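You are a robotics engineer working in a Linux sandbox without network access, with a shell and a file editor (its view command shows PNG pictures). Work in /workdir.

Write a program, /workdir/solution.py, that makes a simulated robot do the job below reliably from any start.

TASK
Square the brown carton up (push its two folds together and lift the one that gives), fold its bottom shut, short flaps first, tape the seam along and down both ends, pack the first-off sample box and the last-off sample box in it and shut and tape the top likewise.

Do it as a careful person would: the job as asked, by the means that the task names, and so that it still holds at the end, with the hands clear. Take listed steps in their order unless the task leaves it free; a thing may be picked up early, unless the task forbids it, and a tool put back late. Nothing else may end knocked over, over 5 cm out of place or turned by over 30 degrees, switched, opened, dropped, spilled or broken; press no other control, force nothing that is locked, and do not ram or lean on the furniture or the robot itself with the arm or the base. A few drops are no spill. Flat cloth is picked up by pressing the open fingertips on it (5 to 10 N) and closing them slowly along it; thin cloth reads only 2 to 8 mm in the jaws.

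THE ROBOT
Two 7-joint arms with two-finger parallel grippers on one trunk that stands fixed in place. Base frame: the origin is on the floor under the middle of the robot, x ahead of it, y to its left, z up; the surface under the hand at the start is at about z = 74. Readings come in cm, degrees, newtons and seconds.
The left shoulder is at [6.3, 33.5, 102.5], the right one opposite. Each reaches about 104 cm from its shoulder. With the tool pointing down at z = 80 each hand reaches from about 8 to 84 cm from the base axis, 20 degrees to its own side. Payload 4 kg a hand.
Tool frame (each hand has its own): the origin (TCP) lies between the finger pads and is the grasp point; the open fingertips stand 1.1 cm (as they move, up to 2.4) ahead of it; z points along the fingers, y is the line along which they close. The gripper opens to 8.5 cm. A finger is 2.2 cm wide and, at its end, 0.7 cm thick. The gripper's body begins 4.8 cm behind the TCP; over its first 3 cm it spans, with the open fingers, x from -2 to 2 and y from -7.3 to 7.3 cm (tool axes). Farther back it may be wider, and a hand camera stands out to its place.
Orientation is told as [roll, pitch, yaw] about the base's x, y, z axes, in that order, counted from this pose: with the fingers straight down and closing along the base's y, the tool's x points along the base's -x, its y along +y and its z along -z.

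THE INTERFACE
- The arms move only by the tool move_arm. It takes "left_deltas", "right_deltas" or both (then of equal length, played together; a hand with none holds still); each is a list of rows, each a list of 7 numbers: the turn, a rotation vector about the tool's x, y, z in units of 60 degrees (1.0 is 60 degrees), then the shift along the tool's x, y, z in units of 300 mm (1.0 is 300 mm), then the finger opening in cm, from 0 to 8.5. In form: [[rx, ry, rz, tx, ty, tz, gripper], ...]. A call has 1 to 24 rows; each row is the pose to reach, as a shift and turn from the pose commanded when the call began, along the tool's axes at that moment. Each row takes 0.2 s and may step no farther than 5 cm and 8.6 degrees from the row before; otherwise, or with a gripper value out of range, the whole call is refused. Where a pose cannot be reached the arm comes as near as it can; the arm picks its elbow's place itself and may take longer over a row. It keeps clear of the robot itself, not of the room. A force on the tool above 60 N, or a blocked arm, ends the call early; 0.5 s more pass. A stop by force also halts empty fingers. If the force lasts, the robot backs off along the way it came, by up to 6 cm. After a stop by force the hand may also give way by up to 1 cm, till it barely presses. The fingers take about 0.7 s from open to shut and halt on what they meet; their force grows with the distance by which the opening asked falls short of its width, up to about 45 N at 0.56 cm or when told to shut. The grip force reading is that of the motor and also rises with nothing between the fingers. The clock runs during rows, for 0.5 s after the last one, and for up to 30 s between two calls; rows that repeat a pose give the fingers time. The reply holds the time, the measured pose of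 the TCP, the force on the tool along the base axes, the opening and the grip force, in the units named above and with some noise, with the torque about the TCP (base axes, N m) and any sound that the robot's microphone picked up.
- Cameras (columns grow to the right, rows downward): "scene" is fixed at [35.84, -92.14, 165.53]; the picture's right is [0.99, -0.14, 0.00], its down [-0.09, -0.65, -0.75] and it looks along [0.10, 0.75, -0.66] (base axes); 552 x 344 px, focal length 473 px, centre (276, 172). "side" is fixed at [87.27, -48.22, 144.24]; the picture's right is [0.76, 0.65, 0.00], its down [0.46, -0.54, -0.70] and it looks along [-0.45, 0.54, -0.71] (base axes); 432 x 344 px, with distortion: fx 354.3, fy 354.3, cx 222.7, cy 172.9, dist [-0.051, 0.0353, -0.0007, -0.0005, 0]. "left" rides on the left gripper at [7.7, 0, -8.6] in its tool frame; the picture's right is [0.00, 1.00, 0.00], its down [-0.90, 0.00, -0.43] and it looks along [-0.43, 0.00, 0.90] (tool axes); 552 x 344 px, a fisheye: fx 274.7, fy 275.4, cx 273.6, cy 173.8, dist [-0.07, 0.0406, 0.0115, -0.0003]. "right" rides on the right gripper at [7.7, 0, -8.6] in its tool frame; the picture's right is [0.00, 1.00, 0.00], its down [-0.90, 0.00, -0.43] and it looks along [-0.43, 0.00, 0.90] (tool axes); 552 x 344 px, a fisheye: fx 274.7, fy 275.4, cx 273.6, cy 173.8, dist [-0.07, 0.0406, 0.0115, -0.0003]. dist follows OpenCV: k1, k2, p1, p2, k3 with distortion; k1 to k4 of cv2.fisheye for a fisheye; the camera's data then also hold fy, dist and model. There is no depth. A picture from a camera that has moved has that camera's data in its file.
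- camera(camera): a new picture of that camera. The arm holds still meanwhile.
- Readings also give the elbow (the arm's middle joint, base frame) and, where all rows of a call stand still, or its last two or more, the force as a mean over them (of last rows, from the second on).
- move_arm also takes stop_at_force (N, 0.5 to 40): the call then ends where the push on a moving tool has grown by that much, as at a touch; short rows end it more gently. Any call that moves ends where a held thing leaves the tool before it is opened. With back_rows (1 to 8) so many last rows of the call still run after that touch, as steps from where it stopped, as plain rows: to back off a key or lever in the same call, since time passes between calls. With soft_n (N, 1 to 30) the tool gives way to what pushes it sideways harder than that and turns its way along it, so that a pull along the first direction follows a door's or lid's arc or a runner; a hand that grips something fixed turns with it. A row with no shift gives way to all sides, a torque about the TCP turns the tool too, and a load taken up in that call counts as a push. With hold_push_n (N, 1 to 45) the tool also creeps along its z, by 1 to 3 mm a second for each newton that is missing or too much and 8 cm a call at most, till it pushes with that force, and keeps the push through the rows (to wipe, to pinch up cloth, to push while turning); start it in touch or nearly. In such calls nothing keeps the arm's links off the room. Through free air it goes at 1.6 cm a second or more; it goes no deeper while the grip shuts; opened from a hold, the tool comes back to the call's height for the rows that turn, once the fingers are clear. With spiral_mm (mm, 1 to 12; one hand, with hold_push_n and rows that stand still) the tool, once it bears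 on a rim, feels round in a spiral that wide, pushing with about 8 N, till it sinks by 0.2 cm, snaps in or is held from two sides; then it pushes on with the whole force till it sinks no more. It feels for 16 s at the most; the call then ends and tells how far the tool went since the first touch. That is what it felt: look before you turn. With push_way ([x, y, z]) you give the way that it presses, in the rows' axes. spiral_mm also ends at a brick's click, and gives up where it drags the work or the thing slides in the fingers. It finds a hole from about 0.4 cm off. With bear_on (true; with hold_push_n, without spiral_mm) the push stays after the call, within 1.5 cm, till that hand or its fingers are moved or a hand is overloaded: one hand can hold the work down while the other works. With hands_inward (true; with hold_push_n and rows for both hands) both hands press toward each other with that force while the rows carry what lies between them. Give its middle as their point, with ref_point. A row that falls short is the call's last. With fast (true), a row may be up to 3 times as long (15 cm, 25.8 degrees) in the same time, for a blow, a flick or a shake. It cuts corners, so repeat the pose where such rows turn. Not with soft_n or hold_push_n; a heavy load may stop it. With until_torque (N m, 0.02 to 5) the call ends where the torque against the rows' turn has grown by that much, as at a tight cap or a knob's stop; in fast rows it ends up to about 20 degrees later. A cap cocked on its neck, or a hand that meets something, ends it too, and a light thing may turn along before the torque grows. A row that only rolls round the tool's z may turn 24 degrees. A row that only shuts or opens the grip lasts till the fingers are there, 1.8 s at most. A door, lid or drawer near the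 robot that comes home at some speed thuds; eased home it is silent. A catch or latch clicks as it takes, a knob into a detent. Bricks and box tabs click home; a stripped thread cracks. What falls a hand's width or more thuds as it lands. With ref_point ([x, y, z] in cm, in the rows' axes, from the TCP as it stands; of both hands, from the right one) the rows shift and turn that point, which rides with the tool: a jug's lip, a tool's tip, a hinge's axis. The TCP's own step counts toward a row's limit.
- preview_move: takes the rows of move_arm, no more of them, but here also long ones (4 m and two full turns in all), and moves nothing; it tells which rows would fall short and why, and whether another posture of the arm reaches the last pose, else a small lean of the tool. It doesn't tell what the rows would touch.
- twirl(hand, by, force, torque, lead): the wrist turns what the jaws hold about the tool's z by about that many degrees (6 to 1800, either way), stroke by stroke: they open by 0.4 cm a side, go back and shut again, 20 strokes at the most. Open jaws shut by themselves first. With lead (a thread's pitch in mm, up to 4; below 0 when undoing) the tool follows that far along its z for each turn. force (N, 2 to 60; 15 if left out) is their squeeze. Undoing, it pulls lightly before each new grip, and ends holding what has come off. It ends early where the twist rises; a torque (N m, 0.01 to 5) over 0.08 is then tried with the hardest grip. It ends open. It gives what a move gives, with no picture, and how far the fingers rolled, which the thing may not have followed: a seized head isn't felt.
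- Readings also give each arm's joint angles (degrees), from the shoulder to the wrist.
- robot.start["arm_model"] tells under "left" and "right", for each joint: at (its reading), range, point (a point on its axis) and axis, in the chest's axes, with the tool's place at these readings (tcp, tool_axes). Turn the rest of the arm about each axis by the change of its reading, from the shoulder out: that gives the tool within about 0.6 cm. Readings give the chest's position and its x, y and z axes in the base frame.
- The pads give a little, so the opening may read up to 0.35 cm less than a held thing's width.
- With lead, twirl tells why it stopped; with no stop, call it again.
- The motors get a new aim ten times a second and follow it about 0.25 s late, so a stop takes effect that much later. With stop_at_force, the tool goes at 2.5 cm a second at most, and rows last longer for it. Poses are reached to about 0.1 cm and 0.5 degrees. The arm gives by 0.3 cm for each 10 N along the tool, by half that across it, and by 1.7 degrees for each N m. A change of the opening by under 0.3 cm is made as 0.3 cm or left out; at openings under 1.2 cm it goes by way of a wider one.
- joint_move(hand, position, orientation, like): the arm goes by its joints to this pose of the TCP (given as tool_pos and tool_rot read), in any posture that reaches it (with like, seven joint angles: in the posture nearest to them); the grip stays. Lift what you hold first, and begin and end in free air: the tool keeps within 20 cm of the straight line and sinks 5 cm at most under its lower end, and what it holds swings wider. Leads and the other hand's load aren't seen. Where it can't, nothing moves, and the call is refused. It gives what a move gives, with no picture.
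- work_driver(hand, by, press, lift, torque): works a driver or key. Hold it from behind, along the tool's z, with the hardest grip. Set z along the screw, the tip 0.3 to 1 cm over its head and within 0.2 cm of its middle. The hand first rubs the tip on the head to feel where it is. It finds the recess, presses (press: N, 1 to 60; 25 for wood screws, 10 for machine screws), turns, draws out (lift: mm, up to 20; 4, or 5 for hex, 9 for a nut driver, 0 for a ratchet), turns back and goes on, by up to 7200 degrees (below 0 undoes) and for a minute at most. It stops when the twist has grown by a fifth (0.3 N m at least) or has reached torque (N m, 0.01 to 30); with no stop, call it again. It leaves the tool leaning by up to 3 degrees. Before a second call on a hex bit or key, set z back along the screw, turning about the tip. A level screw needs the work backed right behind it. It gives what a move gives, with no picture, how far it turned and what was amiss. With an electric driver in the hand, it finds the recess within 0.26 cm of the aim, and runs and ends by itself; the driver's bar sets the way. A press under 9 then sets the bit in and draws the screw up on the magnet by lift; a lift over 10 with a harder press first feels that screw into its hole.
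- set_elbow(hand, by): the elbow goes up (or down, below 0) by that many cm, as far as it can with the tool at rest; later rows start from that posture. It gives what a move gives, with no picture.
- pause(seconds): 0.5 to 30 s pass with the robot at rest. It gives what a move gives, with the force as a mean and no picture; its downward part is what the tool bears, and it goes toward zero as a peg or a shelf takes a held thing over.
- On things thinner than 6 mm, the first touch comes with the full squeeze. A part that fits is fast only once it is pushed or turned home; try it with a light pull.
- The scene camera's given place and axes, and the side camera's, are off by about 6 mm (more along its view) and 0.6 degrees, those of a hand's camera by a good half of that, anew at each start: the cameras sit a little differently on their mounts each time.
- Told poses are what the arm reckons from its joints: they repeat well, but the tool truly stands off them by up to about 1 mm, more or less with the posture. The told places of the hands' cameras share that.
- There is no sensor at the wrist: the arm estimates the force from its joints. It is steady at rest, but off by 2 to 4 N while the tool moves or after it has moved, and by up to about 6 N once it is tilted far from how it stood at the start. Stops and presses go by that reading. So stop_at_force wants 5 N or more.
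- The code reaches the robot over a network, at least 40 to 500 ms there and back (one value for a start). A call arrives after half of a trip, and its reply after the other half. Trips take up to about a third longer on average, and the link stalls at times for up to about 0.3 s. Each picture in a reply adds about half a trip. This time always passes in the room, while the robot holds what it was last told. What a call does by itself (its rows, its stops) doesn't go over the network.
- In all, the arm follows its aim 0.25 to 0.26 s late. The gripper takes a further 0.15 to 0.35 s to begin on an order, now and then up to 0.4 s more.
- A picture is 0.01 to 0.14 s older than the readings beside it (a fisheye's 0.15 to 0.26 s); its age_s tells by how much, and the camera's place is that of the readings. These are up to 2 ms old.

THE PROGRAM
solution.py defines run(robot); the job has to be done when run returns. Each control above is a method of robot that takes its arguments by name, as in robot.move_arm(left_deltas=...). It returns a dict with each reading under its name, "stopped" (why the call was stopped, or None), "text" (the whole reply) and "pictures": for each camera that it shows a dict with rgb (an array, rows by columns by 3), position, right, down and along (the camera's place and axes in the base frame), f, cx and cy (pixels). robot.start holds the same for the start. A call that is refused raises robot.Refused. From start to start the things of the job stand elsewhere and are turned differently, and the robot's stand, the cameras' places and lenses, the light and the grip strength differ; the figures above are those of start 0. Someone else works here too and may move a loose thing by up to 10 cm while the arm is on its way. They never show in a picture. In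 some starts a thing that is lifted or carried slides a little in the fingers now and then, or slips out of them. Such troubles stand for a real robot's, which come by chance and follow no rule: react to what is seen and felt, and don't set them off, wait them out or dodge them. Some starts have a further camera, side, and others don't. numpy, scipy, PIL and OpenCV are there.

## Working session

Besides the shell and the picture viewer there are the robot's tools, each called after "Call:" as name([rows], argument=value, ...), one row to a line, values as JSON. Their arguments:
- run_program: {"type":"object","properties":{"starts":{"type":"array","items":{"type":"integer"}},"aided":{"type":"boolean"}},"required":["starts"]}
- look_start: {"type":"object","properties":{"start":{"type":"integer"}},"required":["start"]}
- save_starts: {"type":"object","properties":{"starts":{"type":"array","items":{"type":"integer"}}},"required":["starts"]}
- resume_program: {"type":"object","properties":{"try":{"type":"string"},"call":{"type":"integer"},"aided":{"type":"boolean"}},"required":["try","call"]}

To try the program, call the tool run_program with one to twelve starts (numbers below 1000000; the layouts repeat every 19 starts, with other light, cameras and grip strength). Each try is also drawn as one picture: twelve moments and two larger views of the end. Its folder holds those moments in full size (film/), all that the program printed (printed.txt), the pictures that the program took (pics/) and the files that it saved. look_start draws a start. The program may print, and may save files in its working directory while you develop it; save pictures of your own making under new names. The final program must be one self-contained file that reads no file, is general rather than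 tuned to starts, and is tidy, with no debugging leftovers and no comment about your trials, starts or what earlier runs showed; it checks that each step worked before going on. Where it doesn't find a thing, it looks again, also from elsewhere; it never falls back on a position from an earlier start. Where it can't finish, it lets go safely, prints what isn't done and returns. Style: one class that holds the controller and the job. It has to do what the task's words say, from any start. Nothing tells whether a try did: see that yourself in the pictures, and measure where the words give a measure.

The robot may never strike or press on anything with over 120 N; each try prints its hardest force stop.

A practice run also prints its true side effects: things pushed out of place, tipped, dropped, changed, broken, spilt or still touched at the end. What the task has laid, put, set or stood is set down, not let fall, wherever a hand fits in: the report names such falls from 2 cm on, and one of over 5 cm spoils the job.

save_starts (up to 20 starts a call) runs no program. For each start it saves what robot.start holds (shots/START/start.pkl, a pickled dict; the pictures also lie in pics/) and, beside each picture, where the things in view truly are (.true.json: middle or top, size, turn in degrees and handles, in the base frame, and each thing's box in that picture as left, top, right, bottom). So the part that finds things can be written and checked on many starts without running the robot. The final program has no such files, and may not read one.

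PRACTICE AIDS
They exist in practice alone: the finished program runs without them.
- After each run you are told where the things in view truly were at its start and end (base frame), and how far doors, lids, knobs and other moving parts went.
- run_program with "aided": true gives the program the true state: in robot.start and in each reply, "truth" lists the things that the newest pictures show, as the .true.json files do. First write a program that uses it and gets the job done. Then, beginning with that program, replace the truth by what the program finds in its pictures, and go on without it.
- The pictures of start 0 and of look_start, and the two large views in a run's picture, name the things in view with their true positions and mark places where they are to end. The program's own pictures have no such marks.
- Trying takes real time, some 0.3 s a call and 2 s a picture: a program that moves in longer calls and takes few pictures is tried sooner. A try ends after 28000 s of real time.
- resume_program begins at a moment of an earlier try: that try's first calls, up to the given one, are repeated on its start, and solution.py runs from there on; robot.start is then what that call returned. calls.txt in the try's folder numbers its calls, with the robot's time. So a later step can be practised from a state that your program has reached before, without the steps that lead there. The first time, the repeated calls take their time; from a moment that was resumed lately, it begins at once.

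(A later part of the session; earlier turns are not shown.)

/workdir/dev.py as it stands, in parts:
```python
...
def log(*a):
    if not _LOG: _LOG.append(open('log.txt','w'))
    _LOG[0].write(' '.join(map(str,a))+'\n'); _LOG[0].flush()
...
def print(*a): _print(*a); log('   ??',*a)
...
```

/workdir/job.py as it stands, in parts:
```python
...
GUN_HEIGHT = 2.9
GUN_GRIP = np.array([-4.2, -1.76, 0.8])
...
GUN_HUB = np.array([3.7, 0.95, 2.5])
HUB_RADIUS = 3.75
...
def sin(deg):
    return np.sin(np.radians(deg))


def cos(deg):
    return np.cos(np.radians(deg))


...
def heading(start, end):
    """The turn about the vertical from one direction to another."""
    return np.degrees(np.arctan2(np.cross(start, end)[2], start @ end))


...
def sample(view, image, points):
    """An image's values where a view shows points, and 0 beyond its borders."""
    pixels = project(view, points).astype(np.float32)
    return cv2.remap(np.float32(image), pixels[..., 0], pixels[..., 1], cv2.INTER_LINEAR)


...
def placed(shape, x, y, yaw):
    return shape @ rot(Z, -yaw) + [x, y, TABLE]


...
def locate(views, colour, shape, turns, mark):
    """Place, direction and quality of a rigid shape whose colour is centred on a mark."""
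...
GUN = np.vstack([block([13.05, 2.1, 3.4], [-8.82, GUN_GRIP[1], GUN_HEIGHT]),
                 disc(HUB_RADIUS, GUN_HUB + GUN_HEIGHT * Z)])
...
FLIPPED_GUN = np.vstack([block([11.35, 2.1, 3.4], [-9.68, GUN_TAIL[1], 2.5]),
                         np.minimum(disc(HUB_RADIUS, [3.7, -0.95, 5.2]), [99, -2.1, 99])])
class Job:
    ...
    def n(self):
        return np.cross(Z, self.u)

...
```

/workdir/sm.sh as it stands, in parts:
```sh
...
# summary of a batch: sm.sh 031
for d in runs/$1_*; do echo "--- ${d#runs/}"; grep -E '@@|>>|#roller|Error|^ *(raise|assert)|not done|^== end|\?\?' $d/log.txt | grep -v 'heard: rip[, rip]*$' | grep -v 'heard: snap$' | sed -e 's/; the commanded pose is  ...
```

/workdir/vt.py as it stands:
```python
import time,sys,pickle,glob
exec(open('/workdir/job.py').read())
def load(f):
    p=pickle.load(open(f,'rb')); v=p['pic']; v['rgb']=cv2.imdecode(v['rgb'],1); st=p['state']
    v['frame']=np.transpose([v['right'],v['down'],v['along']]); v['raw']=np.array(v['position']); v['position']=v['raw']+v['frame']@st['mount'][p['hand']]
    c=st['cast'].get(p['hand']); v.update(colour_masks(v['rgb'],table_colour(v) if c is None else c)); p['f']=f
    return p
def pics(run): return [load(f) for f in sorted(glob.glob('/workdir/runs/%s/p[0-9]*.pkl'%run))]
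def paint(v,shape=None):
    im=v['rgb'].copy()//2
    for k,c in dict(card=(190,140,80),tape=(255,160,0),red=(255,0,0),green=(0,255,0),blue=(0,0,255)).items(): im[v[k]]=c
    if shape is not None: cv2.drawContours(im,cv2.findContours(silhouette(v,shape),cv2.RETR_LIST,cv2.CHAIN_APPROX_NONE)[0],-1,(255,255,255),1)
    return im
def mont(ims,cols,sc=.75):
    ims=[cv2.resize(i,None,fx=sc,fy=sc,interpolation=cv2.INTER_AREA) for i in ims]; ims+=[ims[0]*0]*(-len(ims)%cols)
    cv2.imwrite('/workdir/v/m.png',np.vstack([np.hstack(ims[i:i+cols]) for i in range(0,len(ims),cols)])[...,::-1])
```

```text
truly, at the end (base frame, cm): brown carton middle [39.1, 6.0, 86.1], turned -149.0 degrees; first-off sample box middle [50.3, 28.9, 77.4], turned 180.0 degrees; brown carton inside top [42.7, -0.2, 90.6], turned -149.0 degrees; last-off sample box middle [37.2, 28.9, 77.4], turned -180.0 degrees; brown carton front bottom flap middle [40.5, 3.6, 93.4], turned to 52.4 degrees (shut 90.0, open 0.0); brown carton back bottom flap middle [44.9, -4.0, 93.4], turned to 52.4 degrees (shut 90.0, open 0.0); brown carton left bottom flap middle [48.4, 3.2, 91.0], turned to 87.0 degrees (shut 90.0, open 0.0); red tape gun middle [51.5, -32.0, 76.7], turned -141.0 degrees; brown carton right bottom flap middle [37.0, -3.6, 91.0], turned to 87.0 degrees (shut 90.0, open 0.0); brown carton left wall middle [51.5, 5.0, 86.1], turned to 89.8 degrees (shut 90.0, open 0.0); brown carton back wall middle [46.4, -6.4, 86.1], turned to 90.2 degrees (shut 90.0, open 0.0); brown carton right wall middle [34.0, -5.4, 86.1], turned to 89.8 degrees (shut 90.0, open 0.0); brown carton back top flap middle [46.3, -6.3, 77.5], turned to 1.4 degrees (shut 90.0, open 0.0); brown carton left top flap middle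 [51.5, 5.0, 77.9], turned to 0.0 degrees (shut 90.0, open 0.0); brown carton front top flap middle [39.1, 6.0, 77.5], turned to 0.5 degrees (shut 90.0, open 0.0); leaflet middle [78.2, -12.6, 87.3], turned -74.0 degrees
truly, parts that move: brown carton right top flap turns from 90 (shut) to 0 (open) degrees: -0 at the start, -0 to -0 on the way, -0 at the end; brown carton back top flap turns from 90 (shut) to 0 (open) degrees: 0 at the start, 0 to 3.1 on the way, 1.4 at the end; brown carton right wall turns from 90 (shut) to 0 (open) degrees: 2 at the start, 2 to 134.8 on the way, 89.8 at the end; brown carton back wall turns from 90 (shut) to 0 (open) degrees: 178 at the start, 45.2 to 178 on the way, 90.2 at the end; brown carton right bottom flap turns from 90 (shut) to 0 (open) degrees: -0 at the start, -0 to 112.6 on the way, 87 at the end; brown carton back bottom flap turns from 90 (shut) to 0 (open) degrees: 0 at the start, 0 to 90.3 on the way, 52.4 at the end; brown carton front top flap turns from 90 (shut) to 0 (open) degrees: 0 at the start, -1.2 to 1.2 on the way, 0.5 at the end; brown carton left top flap turns from 90 (shut) to 0 (open) degrees: 0 at the start, 0 to 0 on the way, 0 at the end
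While trying to tape the bottom: the tape gun has slid in the fingers.
While trying to tape the bottom: the tape gun has slid in the fingers.
While trying to tape the bottom: the tape gun has slid in the fingers.
While trying to tape the bottom: the tape gun has slid in the fingers.
While trying to tape the bottom: the tape gun is not in the fingers.
While trying to tape the bottom: the tape gun does not stay in place.

start 12: the program ran to its end; ended at 913 s after 381 calls; force stops 0; side effects: none; picture: runs/037_start12/film.png
truly, at the start (base frame, cm): brown carton middle [39.8, -17.6, 74.2], turned -76.0 degrees; first-off sample box middle [59.1, 4.6, 77.4], turned -118.0 degrees; brown carton inside top [35.4, -18.7, 81.3], turned -76.0 degrees; last-off sample box middle [44.7, 11.2, 77.4], turned -127.0 degrees; leaflet middle [68.3, -25.1, 87.3], turned -77.0 degrees; brown carton back top flap middle [51.6, -29.1, 75.1], turned to 0.0 degrees (shut 90.0, open 0.0); brown carton back wall middle [43.2, -31.2, 75.1], turned to 178.0 degrees (shut 90.0, open 0.0); brown carton right top flap middle [51.9, -32.1, 74.4], turned to -0.0 degrees (shut 90.0, open 0.0); brown carton right wall middle [43.9, -34.1, 74.4], turned to 2.0 degrees (shut 90.0, open 0.0); brown carton back bottom flap middle [34.8, -33.3, 75.1], turned to 0.0 degrees (shut 90.0, open 0.0); brown carton front top flap middle [48.1, -15.5, 74.2], turned to 0.0 degrees (shut 90.0, open 0.0); brown carton left top flap middle [47.0, -12.7, 74.8], turned to 0.0 degrees (shut 90.0, open 0.0); brown carton left wall middle [39.0, -14.7, 74.8], turned to 2.0 degrees (shut 90.0, open 0.0); brown carton right bottom flap middle [35.9, -36.1, 74.4], turned to -0.0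 degrees (shut 90.0, open 0.0); brown carton front bottom flap middle [31.4, -19.7, 74.2], turned to 0.0 degrees (shut 90.0, open 0.0); brown carton left bottom flap middle [31.0, -16.7, 74.8], turned to 0.0 degrees (shut 90.0, open 0.0)
truly, at the end (base frame, cm): brown carton middle [42.7, -6.3, 79.2], turned -150.0 degrees; first-off sample box middle [42.5, 2.0, 78.1], turned 30.0 degrees; brown carton inside top [39.1, -0.1, 74.8], turned -150.0 degrees; last-off sample box middle [35.7, -2.1, 78.1], turned -149.0 degrees; brown carton right top flap middle [33.3, -3.4, 83.9], turned to 90.0 degrees (shut 90.0, open 0.0); brown carton left top flap middle [44.8, 3.1, 83.9], turned to 90.0 degrees (shut 90.0, open 0.0); brown carton back top flap middle [37.2, 3.0, 84.3], turned to 90.3 degrees (shut 90.0, open 0.0); brown carton front top flap middle [40.9, -3.3, 84.3], turned to 90.3 degrees (shut 90.0, open 0.0); brown carton right wall middle [30.2, -5.2, 79.2], turned to 89.6 degrees (shut 90.0, open 0.0); brown carton left wall middle [47.9, 4.9, 79.2], turned to 89.6 degrees (shut 90.0, open 0.0); brown carton back wall middle [35.4, 6.1, 79.2], turned to 90.4 degrees (shut 90.0, open 0.0); brown carton right bottom flap middle [33.3, -3.4, 74.5], turned to 89.7 degrees (shut 90.0, open 0.0); brown carton left bottom flap middle [44.8, 3.1, 74.5], turned to 89.7 degrees (shut 90.0, open 0.0); brown carton back bottom flap middle [37.2, 3.0, 74.2], turned to 90.0 degrees (shut 90.0, open 0.0); brown carton front bottom flap middle [40.9, -3.3, 74.2], turned to 90.0 degrees (shut 90.0, open 0.0)
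truly, parts that move: brown carton back top flap turns from 90 (shut) to 0 (open) degrees: 0 at the start, -0.6 to 90.3 on the way, 90.3 at the end; brown carton back wall turns from 90 (shut) to 0 (open) degrees: 178 at the start, 45 to 178 on the way, 90.4 at the end; brown carton right top flap turns from 90 (shut) to 0 (open) degrees: -0 at the start, -0 to 104.4 on the way, 90 at the end; brown carton right wall turns from 90 (shut) to 0 (open) degrees: 2 at the start, 2 to 135 on the way, 89.6 at the end; brown carton back bottom flap turns from 90 (shut) to 0 (open) degrees: 0 at the start, 0 to 90.3 on the way, 90 at the end; brown carton front top flap turns from 90 (shut) to 0 (open) degrees: 0 at the start, -1.3 to 90.3 on the way, 90.3 at the end; brown carton left top flap turns from 90 (shut) to 0 (open) degrees: 0 at the start, 0 to 105.5 on the way, 90 at the end; brown carton left wall turns from 90 (shut) to 0 (open) degrees: 2 at the start, 2 to 135 on the way, 89.6 at the end
```

```bash
cd /workdir; for r in 10 14 8 15 1; do echo "--- $r"; grep -E '#hub|\?\?|left the tool|#gun.*(True True|False q)|stopped' runs/037_start$r/log.txt | sed -e 's/; the commanded pose is now the measured one//' | cut -c1-140; done; echo; for r in 2 4 11 17 12; do echo "--- $r"; grep -E '#hub' runs/037_start$r/log.txt | cut -c1-100; done
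```

```text
--- 10
   >> 62 place_flat:822 stopped in row 19 (left hand): the held thing left the tool
   >> 73 square:866 stopped in row 5 (left hand): the held thing left the tool
   >> 80 square:881 stopped in row 7 (right hand): the held thing left the tool
   #hub 152 7.72,-2.54,-2.03 q0.99 29.9 4.3,-1.8,0.8
   #hub 158 7.52,-1.98,3.88 q0.76 29.8 4.4,-1.7,0.8
   ?? While trying to tape the bottom: the tape gun has slid in the fingers.
   #hub 201 7.70,-2.54,-2.09 q0.99 30.2 4.3,-1.7,0.8
   #hub 207 7.57,-1.93,3.76 q0.75 30.0 4.4,-1.8,0.8
   ?? While trying to tape the bottom: the tape gun has slid in the fingers.
   #hub 249 7.78,-2.51,-2.27 q0.99 29.9 4.4,-1.7,0.6
   #hub 255 8.95,-2.40,-1.26 q0.84 29.5 5.1,-1.6,1.0
   ?? While trying to tape the bottom: the tape gun has slid in the fingers.
   >> 267 let_go:1235 stopped in row 6 (left hand): the held thing left the tool
   #hub 310 7.72,-2.58,-1.91 q0.99 30.3 4.3,-1.8,0.9
   #hub 316 7.61,-2.01,3.11 q0.73 29.3 4.4,-1.7,0.9
   ?? While trying to tape the bottom: the tape gun has slid in the fingers.
   >> 318 lay_gun:1120 heard: thud / stopped in row 14 (right hand): the held thing left the tool
   ?? While trying to tape the bottom: the tape gun is not in the fingers.
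   ?? While trying to tape the bottom: the tape gun does not stay in place.
--- 14
   >> 30 carry_box:734 stopped in row 9 (left hand): the force on the tool changed by as much as was asked; the commanded pose now lies on t
   >> 60 place_flat:822 stopped in row 11 (right hand): the held thing left the tool
   >> 72 square:867 stopped in row 11 (left hand): the held thing left the tool
   >> 78 square:881 stopped in row 7 (right hand): the held thing left the tool
   #hub 150 7.93,-2.63,-1.59 q0.99 40.2 3.8,-1.7,0.9
   #hub 156 7.14,-1.75,3.12 q0.77 39.3 3.9,-1.8,0.8
   ?? While trying to tape the bottom: the tape gun has slid in the fingers.
   >> 161 lay_gun:1123 stopped in row 7 (right hand): the force on the tool changed by as much as was asked; the commanded pose now lies on 
   #hub 199 7.86,-2.70,-1.67 q0.99 39.2 3.7,-1.6,0.8
   #hub 205 7.26,-1.98,2.12 q0.78 40.6 3.9,-1.8,0.7
   ?? While trying to tape the bottom: the tape gun has slid in the fingers.
   >> 210 lay_gun:1123 stopped in row 3 (right hand): the force on the tool changed by as much as was asked; the commanded pose now lies on 
   #hub 247 8.03,-2.63,-1.65 q0.99 39.4 3.8,-1.7,0.8
   >> 249 skim:1116 stopped in row 24 (right hand): the force on the tool passed its limit at 60 N (the readings are from after the stop)
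   ?? While trying to tape the bottom: the tape gun is not in the fingers.
   #hub 279 7.86,-2.59,-1.65 q0.94 39.9 4.0,-1.7,0.8
   #hub 301 8.05,-2.63,-1.69 q0.99 39.4 3.9,-1.7,0.8
   #hub 307 7.46,-2.01,1.78 q0.79 39.5 4.0,-1.7,0.7
   ?? While trying to tape the bottom: the tape gun has slid in the fingers.
   #hub 361 8.03,-2.62,-1.73 q0.99 39.9 3.8,-1.7,0.8
   >> 364 skim:1116 stopped in row 2 (right hand): the held thing left the tool
   ?? While trying to tape the bottom: the tape gun is not in the fingers.
   #hub 395 7.79,-2.57,-1.57 q0.93 40.0 4.0,-1.8,0.8
   #hub 416 7.99,-2.66,-1.70 q0.99 39.6 3.8,-1.7,0.8
   >> 419 skim:1116 stopped in row 10 (right hand): the held thing left the tool
   ?? While trying to tape the bottom: the tape gun is not in the fingers.
--- 8
   >> 29 carry_box:732 stopped in row 1 (left hand): the held thing left the tool
   ?? While trying to move the boxes out of the way: the first-off sample box is not in the fingers.
   >> 77 place_flat:822 stopped in row 18 (left hand): the held thing left the tool
   >> 89 square:867 stopped in row 12 (left hand): the held thing left the tool
   #hub 166 7.80,-2.72,-1.84 q0.99 23.1 4.2,-1.8,0.8
   #hub 172 7.84,-2.74,-1.35 q0.99 22.3 4.3,-1.7,1.0
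   #hub 344 7.80,-2.74,-1.84 q0.99 23.0 4.2,-1.8,0.9
   #hub 350 8.39,-0.03,11.66 q0.70 22.7 13.5,-1.7,-0.6
   ?? While trying to tape the top: the tape gun has slid in the fingers.
   >> 355 lay_gun:1123 stopped in row 3 (right hand): the force on the tool changed by as much as was asked; the commanded pose now lies on 
   #hub 388 7.83,-2.74,-2.11 q0.99 22.7 4.2,-1.8,0.6
   #hub 409 7.83,-2.77,-2.12 q0.99 23.1 4.2,-1.8,0.6
   #hub 415 8.36,-2.75,-1.16 q0.98 23.5 4.8,-1.7,1.1
   ?? While trying to tape the top: the tape gun has slid in the fingers.
   >> 420 lay_gun:1123 stopped in row 3 (right hand): the force on the tool changed by as much as was asked; the commanded pose now lies on 
   #hub 457 7.78,-2.72,-1.79 q0.99 22.8 4.2,-1.7,0.9
   >> 460 skim:1116 stopped in row 7 (right hand): the held thing left the tool
   ?? While trying to tape the top: the tape gun is not in the fingers.
   #hub 490 7.83,-2.76,-1.83 q0.99 22.9 4.1,-1.6,0.8
   #hub 512 7.88,-2.78,-1.89 q0.99 22.9 4.2,-1.8,0.8
   #hub 518 7.99,-2.75,-1.20 q0.99 23.6 4.4,-1.7,1.1
   ?? The pictures do not show this as done yet: tape the top.
   #hub 576 7.75,-2.74,-1.84 q0.99 22.8 4.1,-1.7,0.8
   >> 579 skim:1116 stopped in row 9 (right hand): the held thing left the tool
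   ?? While trying to tape the top: the tape gun is not in the fingers.
   #hub 609 7.82,-2.79,-1.81 q0.99 22.5 4.0,-1.7,0.8
   #hub 632 7.73,-2.76,-1.86 q0.99 22.5 4.0,-1.8,0.8
   #hub 638 7.71,-2.75,-1.53 q0.99 23.1 4.2,-1.7,1.0
   >> 651 hold_side:1048 stopped in row 3 (left hand): the held thing left the tool
--- 15
   >> 62 place_flat:822 stopped in row 11 (right hand): the held thing left the tool
   #hub 150 8.08,-2.79,-1.73 q0.99 23.4 4.0,-1.7,0.9
   >> 152 skim:1116 stopped in row 20 (right hand): the held thing left the tool
   ?? While trying to tape the bottom: the tape gun is not in the fingers.
   #hub 182 8.05,-2.94,-1.79 q0.99 23.8 4.0,-1.8,0.8
   #hub 203 8.01,-2.83,-1.80 q0.99 24.0 3.9,-1.7,0.8
   #hub 209 7.84,-2.99,-1.75 q0.98 23.8 3.9,-1.7,0.9
   >> 220 hold_side:1048 stopped in row 4 (left hand): the held thing left the tool
   #hub 383 8.27,-2.83,-1.67 q0.98 23.9 4.1,-1.7,1.0
   #hub 389 8.02,-2.96,-1.59 q0.99 23.9 4.0,-1.7,1.1
   >> 399 hold_side:1048 stopped in row 3 (left hand): the held thing left the tool
--- 1
   >> 69 place_flat:822 stopped in row 16 (right hand): the held thing left the tool
   >> 81 square:867 stopped in row 11 (left hand): the held thing left the tool
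   #hub 158 7.96,-2.94,-1.61 q0.99 30.8 4.2,-1.7,0.8
   #hub 164 7.98,-2.81,-1.44 q0.99 30.6 4.2,-1.7,0.8
   >> 177 hold_side:1048 stopped in row 3 (left hand): the held thing left the tool
   >> 260 carry_box:734 stopped in row 7 (left hand): the force on the tool changed by as much as was asked; the commanded pose now lies on 
   #hub 338 8.02,-2.95,-1.55 q0.99 31.5 4.2,-1.7,0.9
   #hub 344 9.45,-2.83,0.16 q0.98 31.0 5.7,-1.7,2.4
   ?? While trying to tape the top: the tape gun has slid in the fingers.
   >> 349 lay_gun:1123 stopped in row 3 (right hand): the force on the tool changed by as much as was asked; the commanded pose now lies on 
   #hub 386 7.62,-2.96,-1.49 q0.99 30.7 3.7,-1.8,0.9
   #hub 392 7.64,-2.81,-1.38 q0.99 30.8 3.9,-1.7,0.8
   >> 405 hold_side:1048 stopped in row 4 (left hand): the held thing left the tool

--- 2
   #hub 151 7.85,-2.60,-2.09 q0.99 25.9 4.2,-1.7,0.7
   #hub 157 7.78,-2.71,-1.80 q0.99 25.9 4.2,-1.7,0.8
   #hub 328 7.87,-2.60,-2.08 q0.99 25.6 4.2,-1.7,0.7
   #hub 334 7.91,-2.73,-1.25 q0.98 25.7 4.4,-1.8,1.2
--- 4
   #hub 150 7.83,-2.39,-2.16 q0.99 33.7 4.4,-1.8,0.7
   #hub 156 7.86,-2.38,-2.03 q0.99 34.2 4.3,-1.7,0.8
   #hub 334 7.87,-2.44,-2.05 q0.99 34.0 4.4,-1.8,0.8
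   #hub 340 7.91,-2.31,-1.95 q0.99 33.7 4.3,-1.8,0.8
--- 11
   #hub 152 7.81,-2.65,-1.87 q0.98 28.9 4.1,-1.7,0.8
   #hub 158 7.81,-2.67,-1.80 q0.99 28.9 4.1,-1.7,0.7
   #hub 328 7.79,-2.66,-1.79 q0.99 28.7 4.0,-1.7,0.8
   #hub 334 7.79,-2.66,-1.69 q0.99 28.9 4.0,-1.8,0.8
--- 17
   #hub 150 7.83,-2.50,-1.92 q0.99 31.5 4.1,-1.8,0.7
   #hub 156 7.71,-2.58,-1.90 q0.99 32.1 4.1,-1.7,0.7
   #hub 328 7.87,-2.43,-1.97 q0.99 31.6 4.1,-1.7,0.7
   #hub 334 7.70,-2.51,-1.94 q0.99 31.5 4.0,-1.8,0.7
--- 12
   #hub 151 7.87,-2.91,-1.79 q0.98 25.4 4.3,-1.8,0.8
   #hub 157 7.79,-2.86,-1.54 q0.98 25.7 4.3,-1.7,1.0
   #hub 331 7.94,-2.91,-1.74 q0.99 25.7 4.3,-1.7,0.8
   #hub 337 7.84,-2.90,-1.58 q0.98 26.4 4.4,-1.8,0.9
```

```bash
cd /workdir; ./tp.py 037
```

```text
(no output)
```

View /workdir/v/m.png

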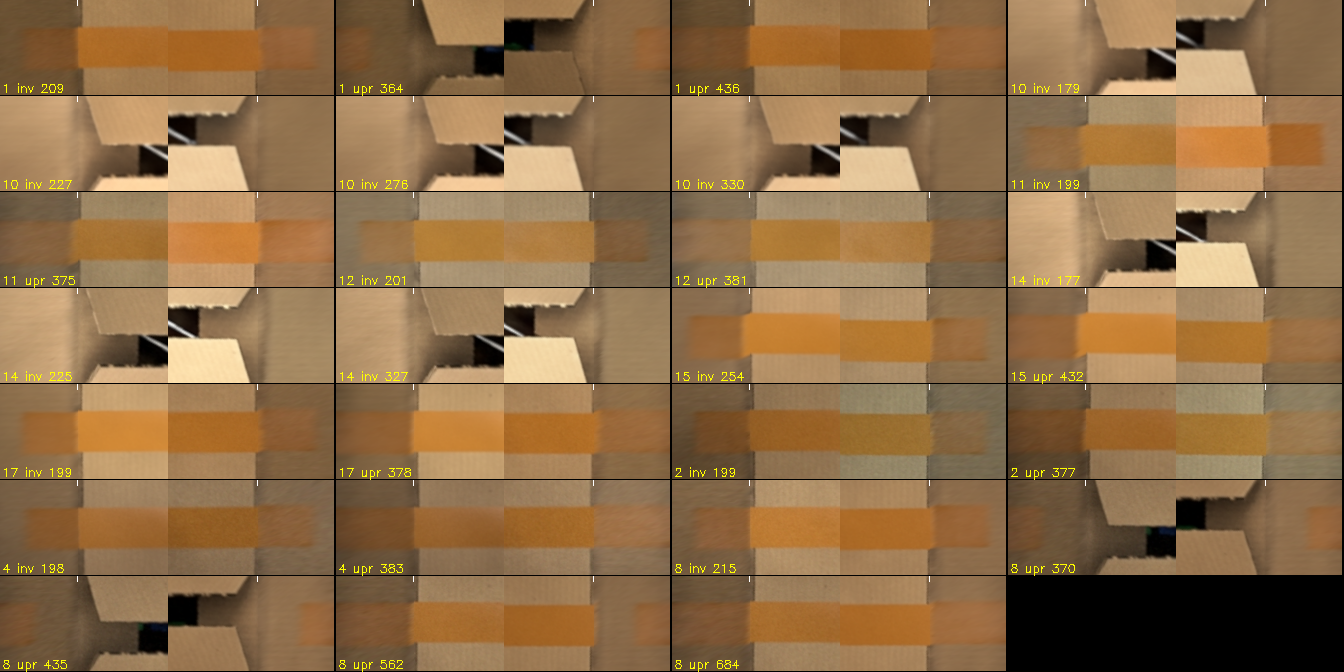

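```bash
cd /workdir; cat > t4.py <<'E'
exec(open('vt.py').read())
fs=['037_start10/p152','037_start10/p158','037_start14/p156','037_start10/p255','037_start8/p350','037_start1/p344']
ps=[load('runs/%s_right.pkl'%k) for k in fs]
mont([p['pic']['rgb'] for p in ps[:3]]+[paint(p['pic']) for p in ps[:3]]+[p['pic']['rgb'] for p in ps[3:]],3,.7)
E
cp v/m.png v/tape037.png; python3 t4.py; cp v/m.png v/m2.png; cp v/tape037.png v/m.png
```

```text
(no output)
```

View /workdir/v/m2.png

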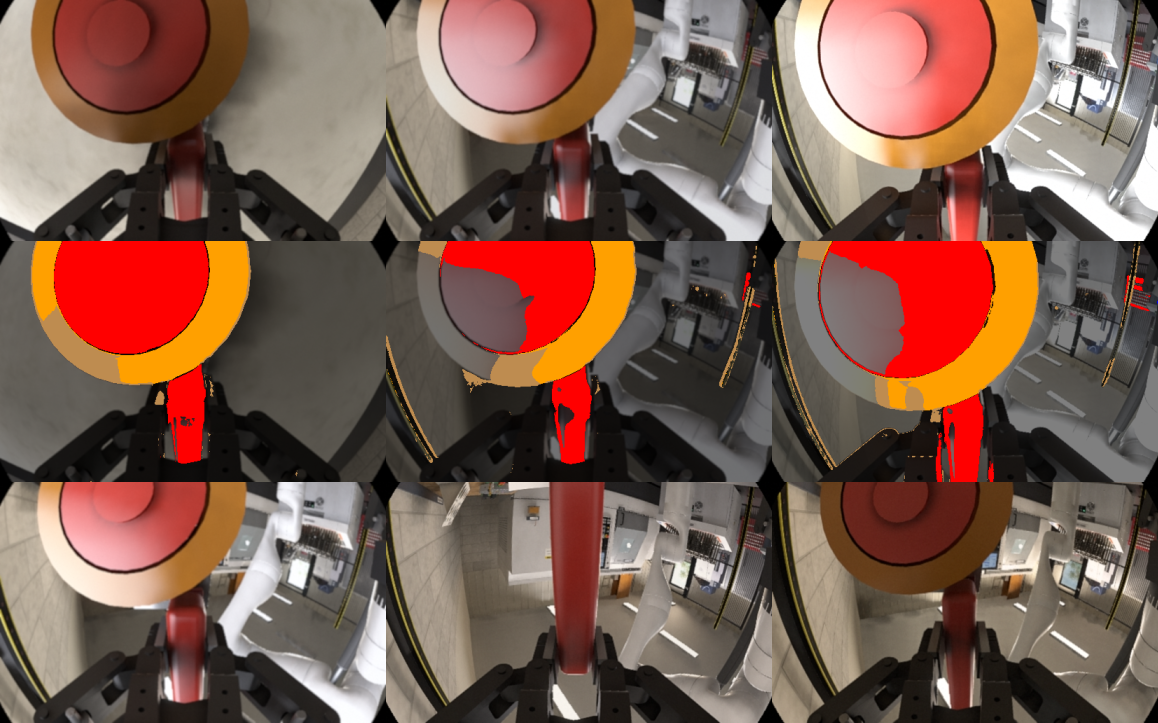

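```bash
cd /workdir; G(){ awk -v a=$2 -v b=$3 '($1>=a && $1<=b) || (($1==">>"||$1=="@@"||$1=="!q") && $2>=a && $2<=b)' runs/037_start$1/log.txt | sed -e 's/|C [^|]*//; s/; the commanded pose is now the measured one//' | cut -c1-200; }; echo 14; G 14 248 250; G 14 362 365; G 14 417 420; echo 8; G 8 458 461; G 8 577 580; echo 15; G 15 151 153; echo 10; G 10 317 319; echo ok; G 4 151 155
```

```text
14
248 take_gun:1112 t615 |r 52.8,-52.3,79.2 F1,1,-5 g2.21 M-0.16 || r -40,48,-30,92,30,48,30 |||G 55.2,-48.8,78.4 32.0 0
249 skim:1116 t621 |r 43.0,-24.9,81.1 F1,1,-0 g0.00 M-0.17 || r 8,30,-0,119,-9,30,-91 |||G 45.5,-31.8,76.9 -96.0 0
   >> 249 skim:1116 stopped in row 24 (right hand): the force on the tool passed its limit at 60 N (the readings are from after the stop)
250 let_go:1233 t623 |r 43.0,-24.9,81.1 F1,1,-0 g2.01 M-0.18 || r 8,30,-0,119,-9,30,-91
362 take_gun:1112 t902 |r 54.2,-51.8,79.2 F-0,1,-4 g2.21 M-0.13 || r -31,46,-16,90,16,46,42 |||G 56.5,-48.3,78.4 33.0 0
363 skim:1116 t908 |r 43.0,-25.0,81.1 F0,-1,1 g1.97 M0.09 || r 20,31,17,119,-26,33,-74 |||G 44.8,-28.7,76.9 -90.0 0
364 skim:1116 t910 |r 43.0,-25.0,82.4 F0,1,1 g0.00 M-0.07 || r 14,29,14,119,-29,36,-68 |||G 44.8,-28.7,76.9 -90.0 0
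   >> 364 skim:1116 stopped in row 2 (right hand): the held thing left the tool
365 let_go:1233 t912 |r 43.0,-25.0,82.4 F1,1,1 g2.01 M-0.09 || r 14,29,14,119,-29,36,-68
417 take_gun:1112 t1034 |r 54.0,-51.9,79.2 F1,0,-5 g2.21 M-0.08 || r -42,51,-36,90,36,52,26 |||G 56.2,-48.4,78.3 33.0 0
418 skim:1116 t1039 |r 43.0,-25.0,80.7 F1,1,-4 g2.21 M0.06 || r 5,31,-5,119,-5,30,-94 |||G 44.8,-28.8,79.6 -90.0 5
419 skim:1116 t1042 |r 43.1,-25.1,93.3 F1,1,1 g0.00 M-0.16 || r -48,39,-34,112,-36,60,-47 |||G 42.8,-27.0,76.9 -99.0 0
   >> 419 skim:1116 stopped in row 10 (right hand): the held thing left the tool
420 let_go:1233 t1045 |r 43.0,-25.1,93.3 F1,1,1 g2.01 M-0.15 || r -48,39,-34,112,-36,60,-47
8
458 take_gun:1112 t1120 |r 43.5,-45.9,79.3 F-1,-1,-4 g2.21 M0.12 || r -37,38,-26,114,28,34,4 |||G 47.1,-43.3,78.3 12.0 1
459 skim:1116 t1126 |r 42.9,-25.0,85.6 F-3,-1,-4 g2.21 M0.67 || r -14,27,-13,118,-23,39,-69 |||G 44.6,-28.6,83.2 -90.0 22
460 skim:1116 t1128 |r 43.0,-25.1,92.8 F-3,-0,0 g0.00 M0.59 || r -40,34,-24,112,-39,61,-45 |||G 43.6,-26.6,76.9 -119.0 0
   >> 460 skim:1116 stopped in row 7 (right hand): the held thing left the tool
461 let_go:1233 t1131 |r 43.0,-25.1,92.8 F-3,0,0 g2.00 M0.60 || r -40,34,-24,112,-39,61,-45
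577 take_gun:1112 t1390 |r 44.1,-45.6,79.2 F0,-1,-3 g2.21 M-0.04 || r -43,41,-37,114,39,38,-7 |||G 47.8,-43.0,78.3 12.0 1
578 skim:1116 t1396 |r 42.9,-24.9,85.5 F-2,-1,-5 g2.21 M0.67 || r -26,30,-29,117,-10,36,-83 |||G 44.6,-28.5,83.1 -90.0 22
579 skim:1116 t1399 |r 43.0,-24.9,94.4 F-2,-1,1 g0.00 M0.57 || r -59,50,-49,110,-29,58,-53 |||G 43.2,-21.8,76.9 -116.0 0
   >> 579 skim:1116 stopped in row 9 (right hand): the held thing left the tool
580 let_go:1233 t1401 |r 43.0,-24.9,94.4 F-2,-1,1 g2.00 M0.54 || r -59,50,-49,110,-29,58,-53
15
151 take_gun:1112 t356 |r 42.9,-49.9,79.3 F-0,1,-6 g2.21 M-0.22 || r -20,35,7,114,-8,32,21 |||G 47.2,-48.9,78.3 -11.0 1
152 skim:1116 t361 |r 42.9,-25.0,85.4 F-0,-1,-1 g0.00 M0.11 || r 14,27,23,118,-42,47,-51 |||G 44.6,-28.5,76.9 -91.0 0
   >> 152 skim:1116 stopped in row 20 (right hand): the held thing left the tool
153 let_go:1233 t363 |r 42.9,-25.0,85.4 F-0,-1,-1 g2.00 M0.08 || r 14,27,23,119,-42,47,-51
10
317 let_go:1227 t829 |r 56.3,6.9,120.6 F0,4,-6 g2.20 M-0.16 || r 5,61,-24,37,-67,101,-80 |||G 57.6,8.8,116.4 26.0 90
   @@ 318 red tape gun [57.6, 8.8, 116.4] 26.0 -> [51.5, -32.1, 76.7] -141.0 175
318 lay_gun:1120 t833 |r 43.0,-24.9,108.2 F1,3,0 g0.00 M0.05 || r -41,41,-14,108,-59,99,-32 |||G 51.5,-32.1,76.7 -141.0 175
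   >> 318 lay_gun:1120 heard: thud / stopped in row 14 (right hand): the held thing left the tool
319 let_go:1233 t836 |r 43.0,-24.9,108.2 F1,2,0 g2.00 M0.03 || r -41,41,-14,108,-59,99,-32
ok
151 take_gun:1112 t346 |r 49.0,-57.9,79.1 F2,2,-4 g2.20 M-0.50 || r -25,43,8,95,-8,43,48 |||G 52.9,-55.3,78.3 12.0 0
152 skim:1116 t352 |r 43.0,-25.0,85.6 F1,2,-6 g2.20 M-0.17 || r 19,28,31,119,-46,51,-45 |||G 44.7,-28.8,83.4 -90.0 20
153 skim:1116 t357 |r 43.0,-25.1,114.2 F-1,4,-10 g2.20 M0.15 || r -39,33,-10,105,-63,106,-39 |||G 44.8,-24.3,109.8 -75.0 89
154 tape:1174 t361 |r 56.5,6.9,112.8 F-1,4,-7 g2.20 M-0.03 || r 5,64,-21,44,-68,100,-69 |||G 58.0,8.6,108.7 28.0 90
```

```bash
cd /workdir; sed -n '/^319 /,$p' runs/037_start10/log.txt | sed -e 's/|C [^|]*//' | cut -c1-150 | grep -v "^3[0-9]* \(let_go\|view_carton\|look_around\)" | head -50; cat > t4.py <<'E'
exec(open('vt.py').read())
fs=sorted(glob.glob('runs/037_start10/p3[3-7]*_right.pkl'))[1:7]
ps=[load(f) for f in fs]; print(fs)
ims=[]
for p in ps:
    t=p['truth']['red tape gun']; print(t['centre'],t['yaw'],t['tilt'])
    at,al,q=locate([p['pic']],'red',FLIPPED_GUN,range(0,360,10),[-9.7,1.8,3]); print(at,al is not None and heading(X,al),q,locate([p['pic']], 'red', GUN, range(0, 360, 6), GUN_HUB + GUN_HEIGHT * Z)[2])
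    ims.append(paint(p['pic'],placed(FLIPPED_GUN,*at[:2],heading(X,al)) if al is not None else None))
mont(ims+[p['pic']['rgb'] for p in ps[3:]],3,.7)
E
python3 t4.py
```

```text
324 stand_by:669 t849 |l 43.2,28.6,105.1 F-1,-2,0 g8.53 M0.37 || l -30,13,-46,96,11,74,-67
325 stand_by:669 t851 |l 44.1,35.1,105.8 F-1,-1,1 g8.53 M0.40 || l -31,13,-35,92,8,78,-95
326 stand_by:669 t854 |r 44.0,-35.0,106.0 F1,2,-1 g8.53 M-0.44 || r -9,10,-7,92,1,77,-88
   #carton 330 inverted 42.7,-0.2 -150 W90 89,88,55,55 q0.97 err -0.02,-0.01 -0.5
   #box 338 green True 50.3,28.8 False err 0.02,-0.07 0.5 tilt 0
   #box 338 blue True 37.2,28.8 False err -0.00,-0.07 3.5 tilt 0
   #gun 338 True q0.71 51.2,-32.2 True err -0.28,-0.21 0.2 tilt 176
   @@ 339 leaflet [73.5, -13.6, 87.3] -79.0 -> [78.2, -12.6, 87.3] -74.0 0
339 take_gun:1097 t888 |r 53.4,-28.3,93.7 F1,1,-0 g4.64 M-0.45 || r 3,28,-4,90,2,62,-148
   #gun 341 True q0.77 51.8,-31.6 True err 0.27,0.41 0.4 tilt 176
342 take_gun:1101 t897 |r 54.0,-27.5,83.8 F2,1,-1 g4.64 M-0.28 || r 4,37,-4,96,4,47,-150
   #gun 344 True q0.74 54.7,-26.9 True err 3.21,5.07 -178.2 tilt 176
345 take_gun:1096 t902 |r 53.9,-27.6,93.0 F1,2,-1 g4.64 M-0.36 || r 4,30,-4,89,2,61,-148
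346 take_gun:1097 t907 |r 52.6,-31.0,93.7 F2,0,-1 g4.64 M-0.31 || r -29,37,-51,91,30,67,12
   #gun 348 True q0.91 51.1,-32.1 True err -0.37,-0.15 -0.8 tilt 176
349 take_gun:1097 t916 |r 53.4,-28.2,93.8 F1,0,-2 g4.64 M-0.21 || r 3,28,-4,90,2,62,-150
   #gun 351 True q0.76 51.7,-31.6 True err 0.24,0.36 0.1 tilt 176
352 take_gun:1101 t924 |r 53.9,-27.6,83.7 F2,1,-1 g4.64 M-0.56 || r 3,37,-4,96,4,47,-150
   #gun 354 True q0.73 54.6,-27.0 True err 3.07,4.98 -178.0 tilt 176
355 take_gun:1096 t929 |r 53.9,-27.6,93.1 F2,-1,-2 g4.64 M-0.29 || r 4,29,-4,90,2,61,-149
356 take_gun:1097 t934 |r 52.6,-31.2,93.8 F2,1,-1 g4.64 M-0.43 || r -29,36,-51,91,30,67,12
   #gun 358 True q0.91 51.1,-32.2 True err -0.42,-0.22 -0.7 tilt 176
359 take_gun:1097 t943 |r 53.3,-28.3,93.7 F1,-0,-1 g4.64 M-0.31 || r 3,28,-4,90,2,62,-150
   #gun 361 True q0.78 51.9,-31.6 True err 0.36,0.41 -0.6 tilt 176
362 take_gun:1101 t951 |r 54.0,-27.6,83.7 F2,0,-2 g4.64 M-0.32 || r 4,37,-4,96,4,47,-151
   #gun 364 True q0.72 53.5,-27.9 True err 1.97,4.10 -177.8 tilt 176
365 take_gun:1096 t956 |r 54.1,-27.6,92.9 F1,0,-0 g4.64 M-0.25 || r 3,30,-5,89,3,61,-151
366 take_gun:1097 t962 |r 51.5,-32.0,93.6 F2,1,-1 g4.64 M-0.42 || r -31,36,-52,93,30,66,13
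   #gun 368 True q0.91 51.1,-32.1 True err -0.38,-0.11 -1.4 tilt 176
   ?? While trying to tape the bottom: the tape gun does not stay in place.
== GAVE UP
['runs/037_start10/p334_right.pkl', 'runs/037_start10/p338_right.pkl', 'runs/037_start10/p341_right.pkl', 'runs/037_start10/p344_right.pkl', 'runs/037_start10/p348_right.pkl', 'runs/037_start10/p351_right.pkl']
[51.5, -32.0, 76.7] -141.0 176
[ 51.95557897 -31.60778359  74.        ] -141.08774827337626 0.7697889182058048 0.28708927978758714
[51.5, -32.0, 76.7] -141.0 176
[ 52.20624326 -31.34899602  74.        ] -144.2085384419437 0.6307977736549165 0.35789473684210527
[51.5, -32.0, 76.7] -141.0 176
[ 51.77151431 -31.58765075  74.        ] -140.58700149188283 0.76875 0.3714448236632537
[51.5, -32.0, 76.7] -141.0 176
[ 54.71055945 -26.93163769  74.        ] 40.79692537124044 0.7389255419415646 0.42018779342723006
[51.5, -32.0, 76.7] -141.0 176
[ 51.12556229 -32.14709897  74.        ] -141.82581818805662 0.9108672376873662 0.3168604651162791
[51.5, -32.0, 76.7] -141.0 176
[ 51.73576619 -31.63907587  74.        ] -140.88929981727787 0.7645530145530145 0.3679886685552408
```

View /workdir/v/m.png

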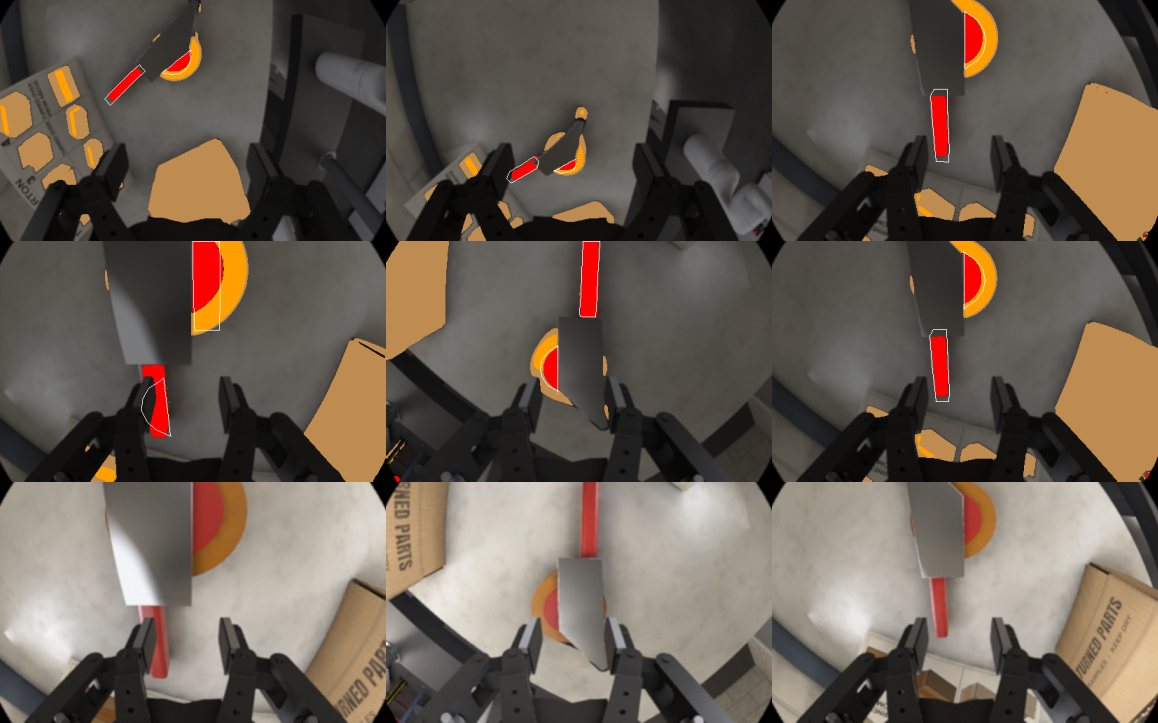

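```bash
cd /workdir
cat > t5.py <<'E'
exec(open('vt.py').read())
def ring_hub(view,point,tool):
    red=np.float32(view['rgb'][...,0])+10
    lines=1-red/cv2.morphologyEx(red,cv2.MORPH_CLOSE,np.ones((9,9)))
    angles=np.arange(0,360,5); ring=HUB_RADIUS*np.column_stack([cos(angles),sin(angles),0*angles])
    hub=(GUN_HUB-GUN_GRIP)*[1,-1,-1]
    for step,blur in((0.25,4),(0.05,1)):
        places=hub+step*np.mgrid[-6:7,-6:7,-6:7].reshape(3,-1).T
        sc=sample(view,cv2.GaussianBlur(lines,(0,0),blur),point+(places[:,None]+ring)@tool.T).mean(1)
        hub=places[sc.argmax()]
    return hub,sc.max()
for d in sorted(glob.glob('runs/037_*')):
    out=[]
    for l in open(d+'/log.txt'):
        if '#hub' in l:
            w=l.split(); p=load('%s/p%03d_right.pkl'%(d,int(w[1]))); n=p['now']
            tool=Rotation.from_euler('xyz',n['right_tool_rot'],degrees=True).as_matrix()*[-1,1,-1]
            t0=time.time(); h,s=ring_hub(p['pic'],np.array(n['right_tool_pos']),tool)
            out.append('%s %s s%.2f [%s]'%(w[1],','.join('%.2f'%x for x in h),s,w[-1]))
    print(d[9:],' | '.join(out[:8]))
print(time.time()-t0)
E
python3 t5.py; grep -h "#gun" runs/037_*/log.txt | awk '$6=="False"{print $4}' | sort | uniq -c | head -8
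```

```text
start1 158 7.95,-2.96,-1.55 s0.43 [4.2,-1.7,0.8] | 164 7.95,-2.86,-1.40 s0.43 [4.2,-1.7,0.8] | 338 8.00,-2.96,-1.55 s0.43 [4.2,-1.7,0.9] | 344 9.45,-2.81,0.10 s0.33 [5.7,-1.7,2.4] | 386 7.60,-2.96,-1.50 s0.45 [3.7,-1.8,0.9] | 392 7.55,-2.86,-1.30 s0.44 [3.9,-1.7,0.8]
start10 152 7.75,-2.56,-2.05 s0.35 [4.3,-1.8,0.8] | 158 7.65,-2.61,-2.00 s0.38 [4.4,-1.7,0.8] | 201 7.70,-2.56,-2.10 s0.35 [4.3,-1.7,0.8] | 207 7.60,-2.61,-2.05 s0.39 [4.4,-1.8,0.8] | 249 7.75,-2.56,-2.20 s0.35 [4.4,-1.7,0.6] | 255 8.65,-2.61,-1.45 s0.33 [5.1,-1.6,1.0] | 310 7.70,-2.61,-1.90 s0.35 [4.3,-1.8,0.9] | 316 7.65,-2.61,-1.85 s0.39 [4.4,-1.7,0.9]
start11 152 7.80,-2.71,-1.85 s0.42 [4.1,-1.7,0.8] | 158 7.80,-2.66,-1.80 s0.42 [4.1,-1.7,0.7] | 328 7.75,-2.71,-1.75 s0.42 [4.0,-1.7,0.8] | 334 7.75,-2.71,-1.65 s0.41 [4.0,-1.8,0.8]
start12 151 7.85,-2.91,-1.80 s0.41 [4.3,-1.8,0.8] | 157 7.75,-2.91,-1.45 s0.44 [4.3,-1.7,1.0] | 331 7.90,-2.91,-1.75 s0.41 [4.3,-1.7,0.8] | 337 7.85,-2.91,-1.55 s0.43 [4.4,-1.8,0.9]
start14 150 7.90,-2.61,-1.65 s0.40 [3.8,-1.7,0.9] | 156 7.75,-2.56,-1.45 s0.43 [3.9,-1.8,0.8] | 199 7.75,-2.71,-1.65 s0.40 [3.7,-1.6,0.8] | 205 7.70,-2.61,-1.50 s0.43 [3.9,-1.8,0.7] | 247 7.95,-2.61,-1.70 s0.40 [3.8,-1.7,0.8] | 279 7.85,-2.56,-1.70 s0.44 [4.0,-1.7,0.8] | 301 8.00,-2.61,-1.75 s0.39 [3.9,-1.7,0.8] | 307 7.90,-2.56,-1.50 s0.43 [4.0,-1.7,0.7]
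start15 150 8.05,-2.81,-1.70 s0.45 [4.0,-1.7,0.9] | 182 8.00,-2.96,-1.80 s0.45 [4.0,-1.8,0.8] | 203 8.00,-2.86,-1.80 s0.44 [3.9,-1.7,0.8] | 209 7.80,-2.96,-1.75 s0.47 [3.9,-1.7,0.9] | 383 8.20,-2.86,-1.60 s0.43 [4.1,-1.7,1.0] | 389 8.00,-2.96,-1.55 s0.46 [4.0,-1.7,1.1]
start17 150 7.80,-2.56,-1.90 s0.37 [4.1,-1.8,0.7] | 156 7.65,-2.61,-1.85 s0.39 [4.1,-1.7,0.7] | 328 7.85,-2.46,-1.95 s0.37 [4.1,-1.7,0.7] | 334 7.65,-2.56,-1.90 s0.39 [4.0,-1.8,0.7]
start2 151 7.85,-2.61,-2.10 s0.45 [4.2,-1.7,0.7] | 157 7.70,-2.71,-1.75 s0.49 [4.2,-1.7,0.8] | 328 7.85,-2.61,-2.10 s0.45 [4.2,-1.7,0.7] | 334 7.85,-2.76,-1.20 s0.46 [4.4,-1.8,1.2]
start4 150 7.80,-2.46,-2.10 s0.35 [4.4,-1.8,0.7] | 156 7.85,-2.36,-2.05 s0.38 [4.3,-1.7,0.8] | 334 7.85,-2.46,-2.05 s0.35 [4.4,-1.8,0.8] | 340 7.90,-2.31,-1.95 s0.38 [4.3,-1.8,0.8]
start8 166 7.80,-2.76,-1.80 s0.44 [4.2,-1.8,0.8] | 172 7.85,-2.76,-1.35 s0.44 [4.3,-1.7,1.0] | 344 7.80,-2.76,-1.80 s0.44 [4.2,-1.8,0.9] | 350 6.60,-2.41,-0.30 s0.08 [13.5,-1.7,-0.6] | 388 7.85,-2.76,-2.10 s0.43 [4.2,-1.8,0.6] | 409 7.85,-2.76,-2.10 s0.43 [4.2,-1.8,0.6] | 415 8.35,-2.81,-1.15 s0.39 [4.8,-1.7,1.1] | 457 7.80,-2.71,-1.80 s0.44 [4.2,-1.7,0.9]
0.03491067886352539
      1 q0.83
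      1 q0.84
      1 q0.85
      1 q0.86
      2 q0.87
      4 q0.88
      3 q0.89
      4 q0.90
```

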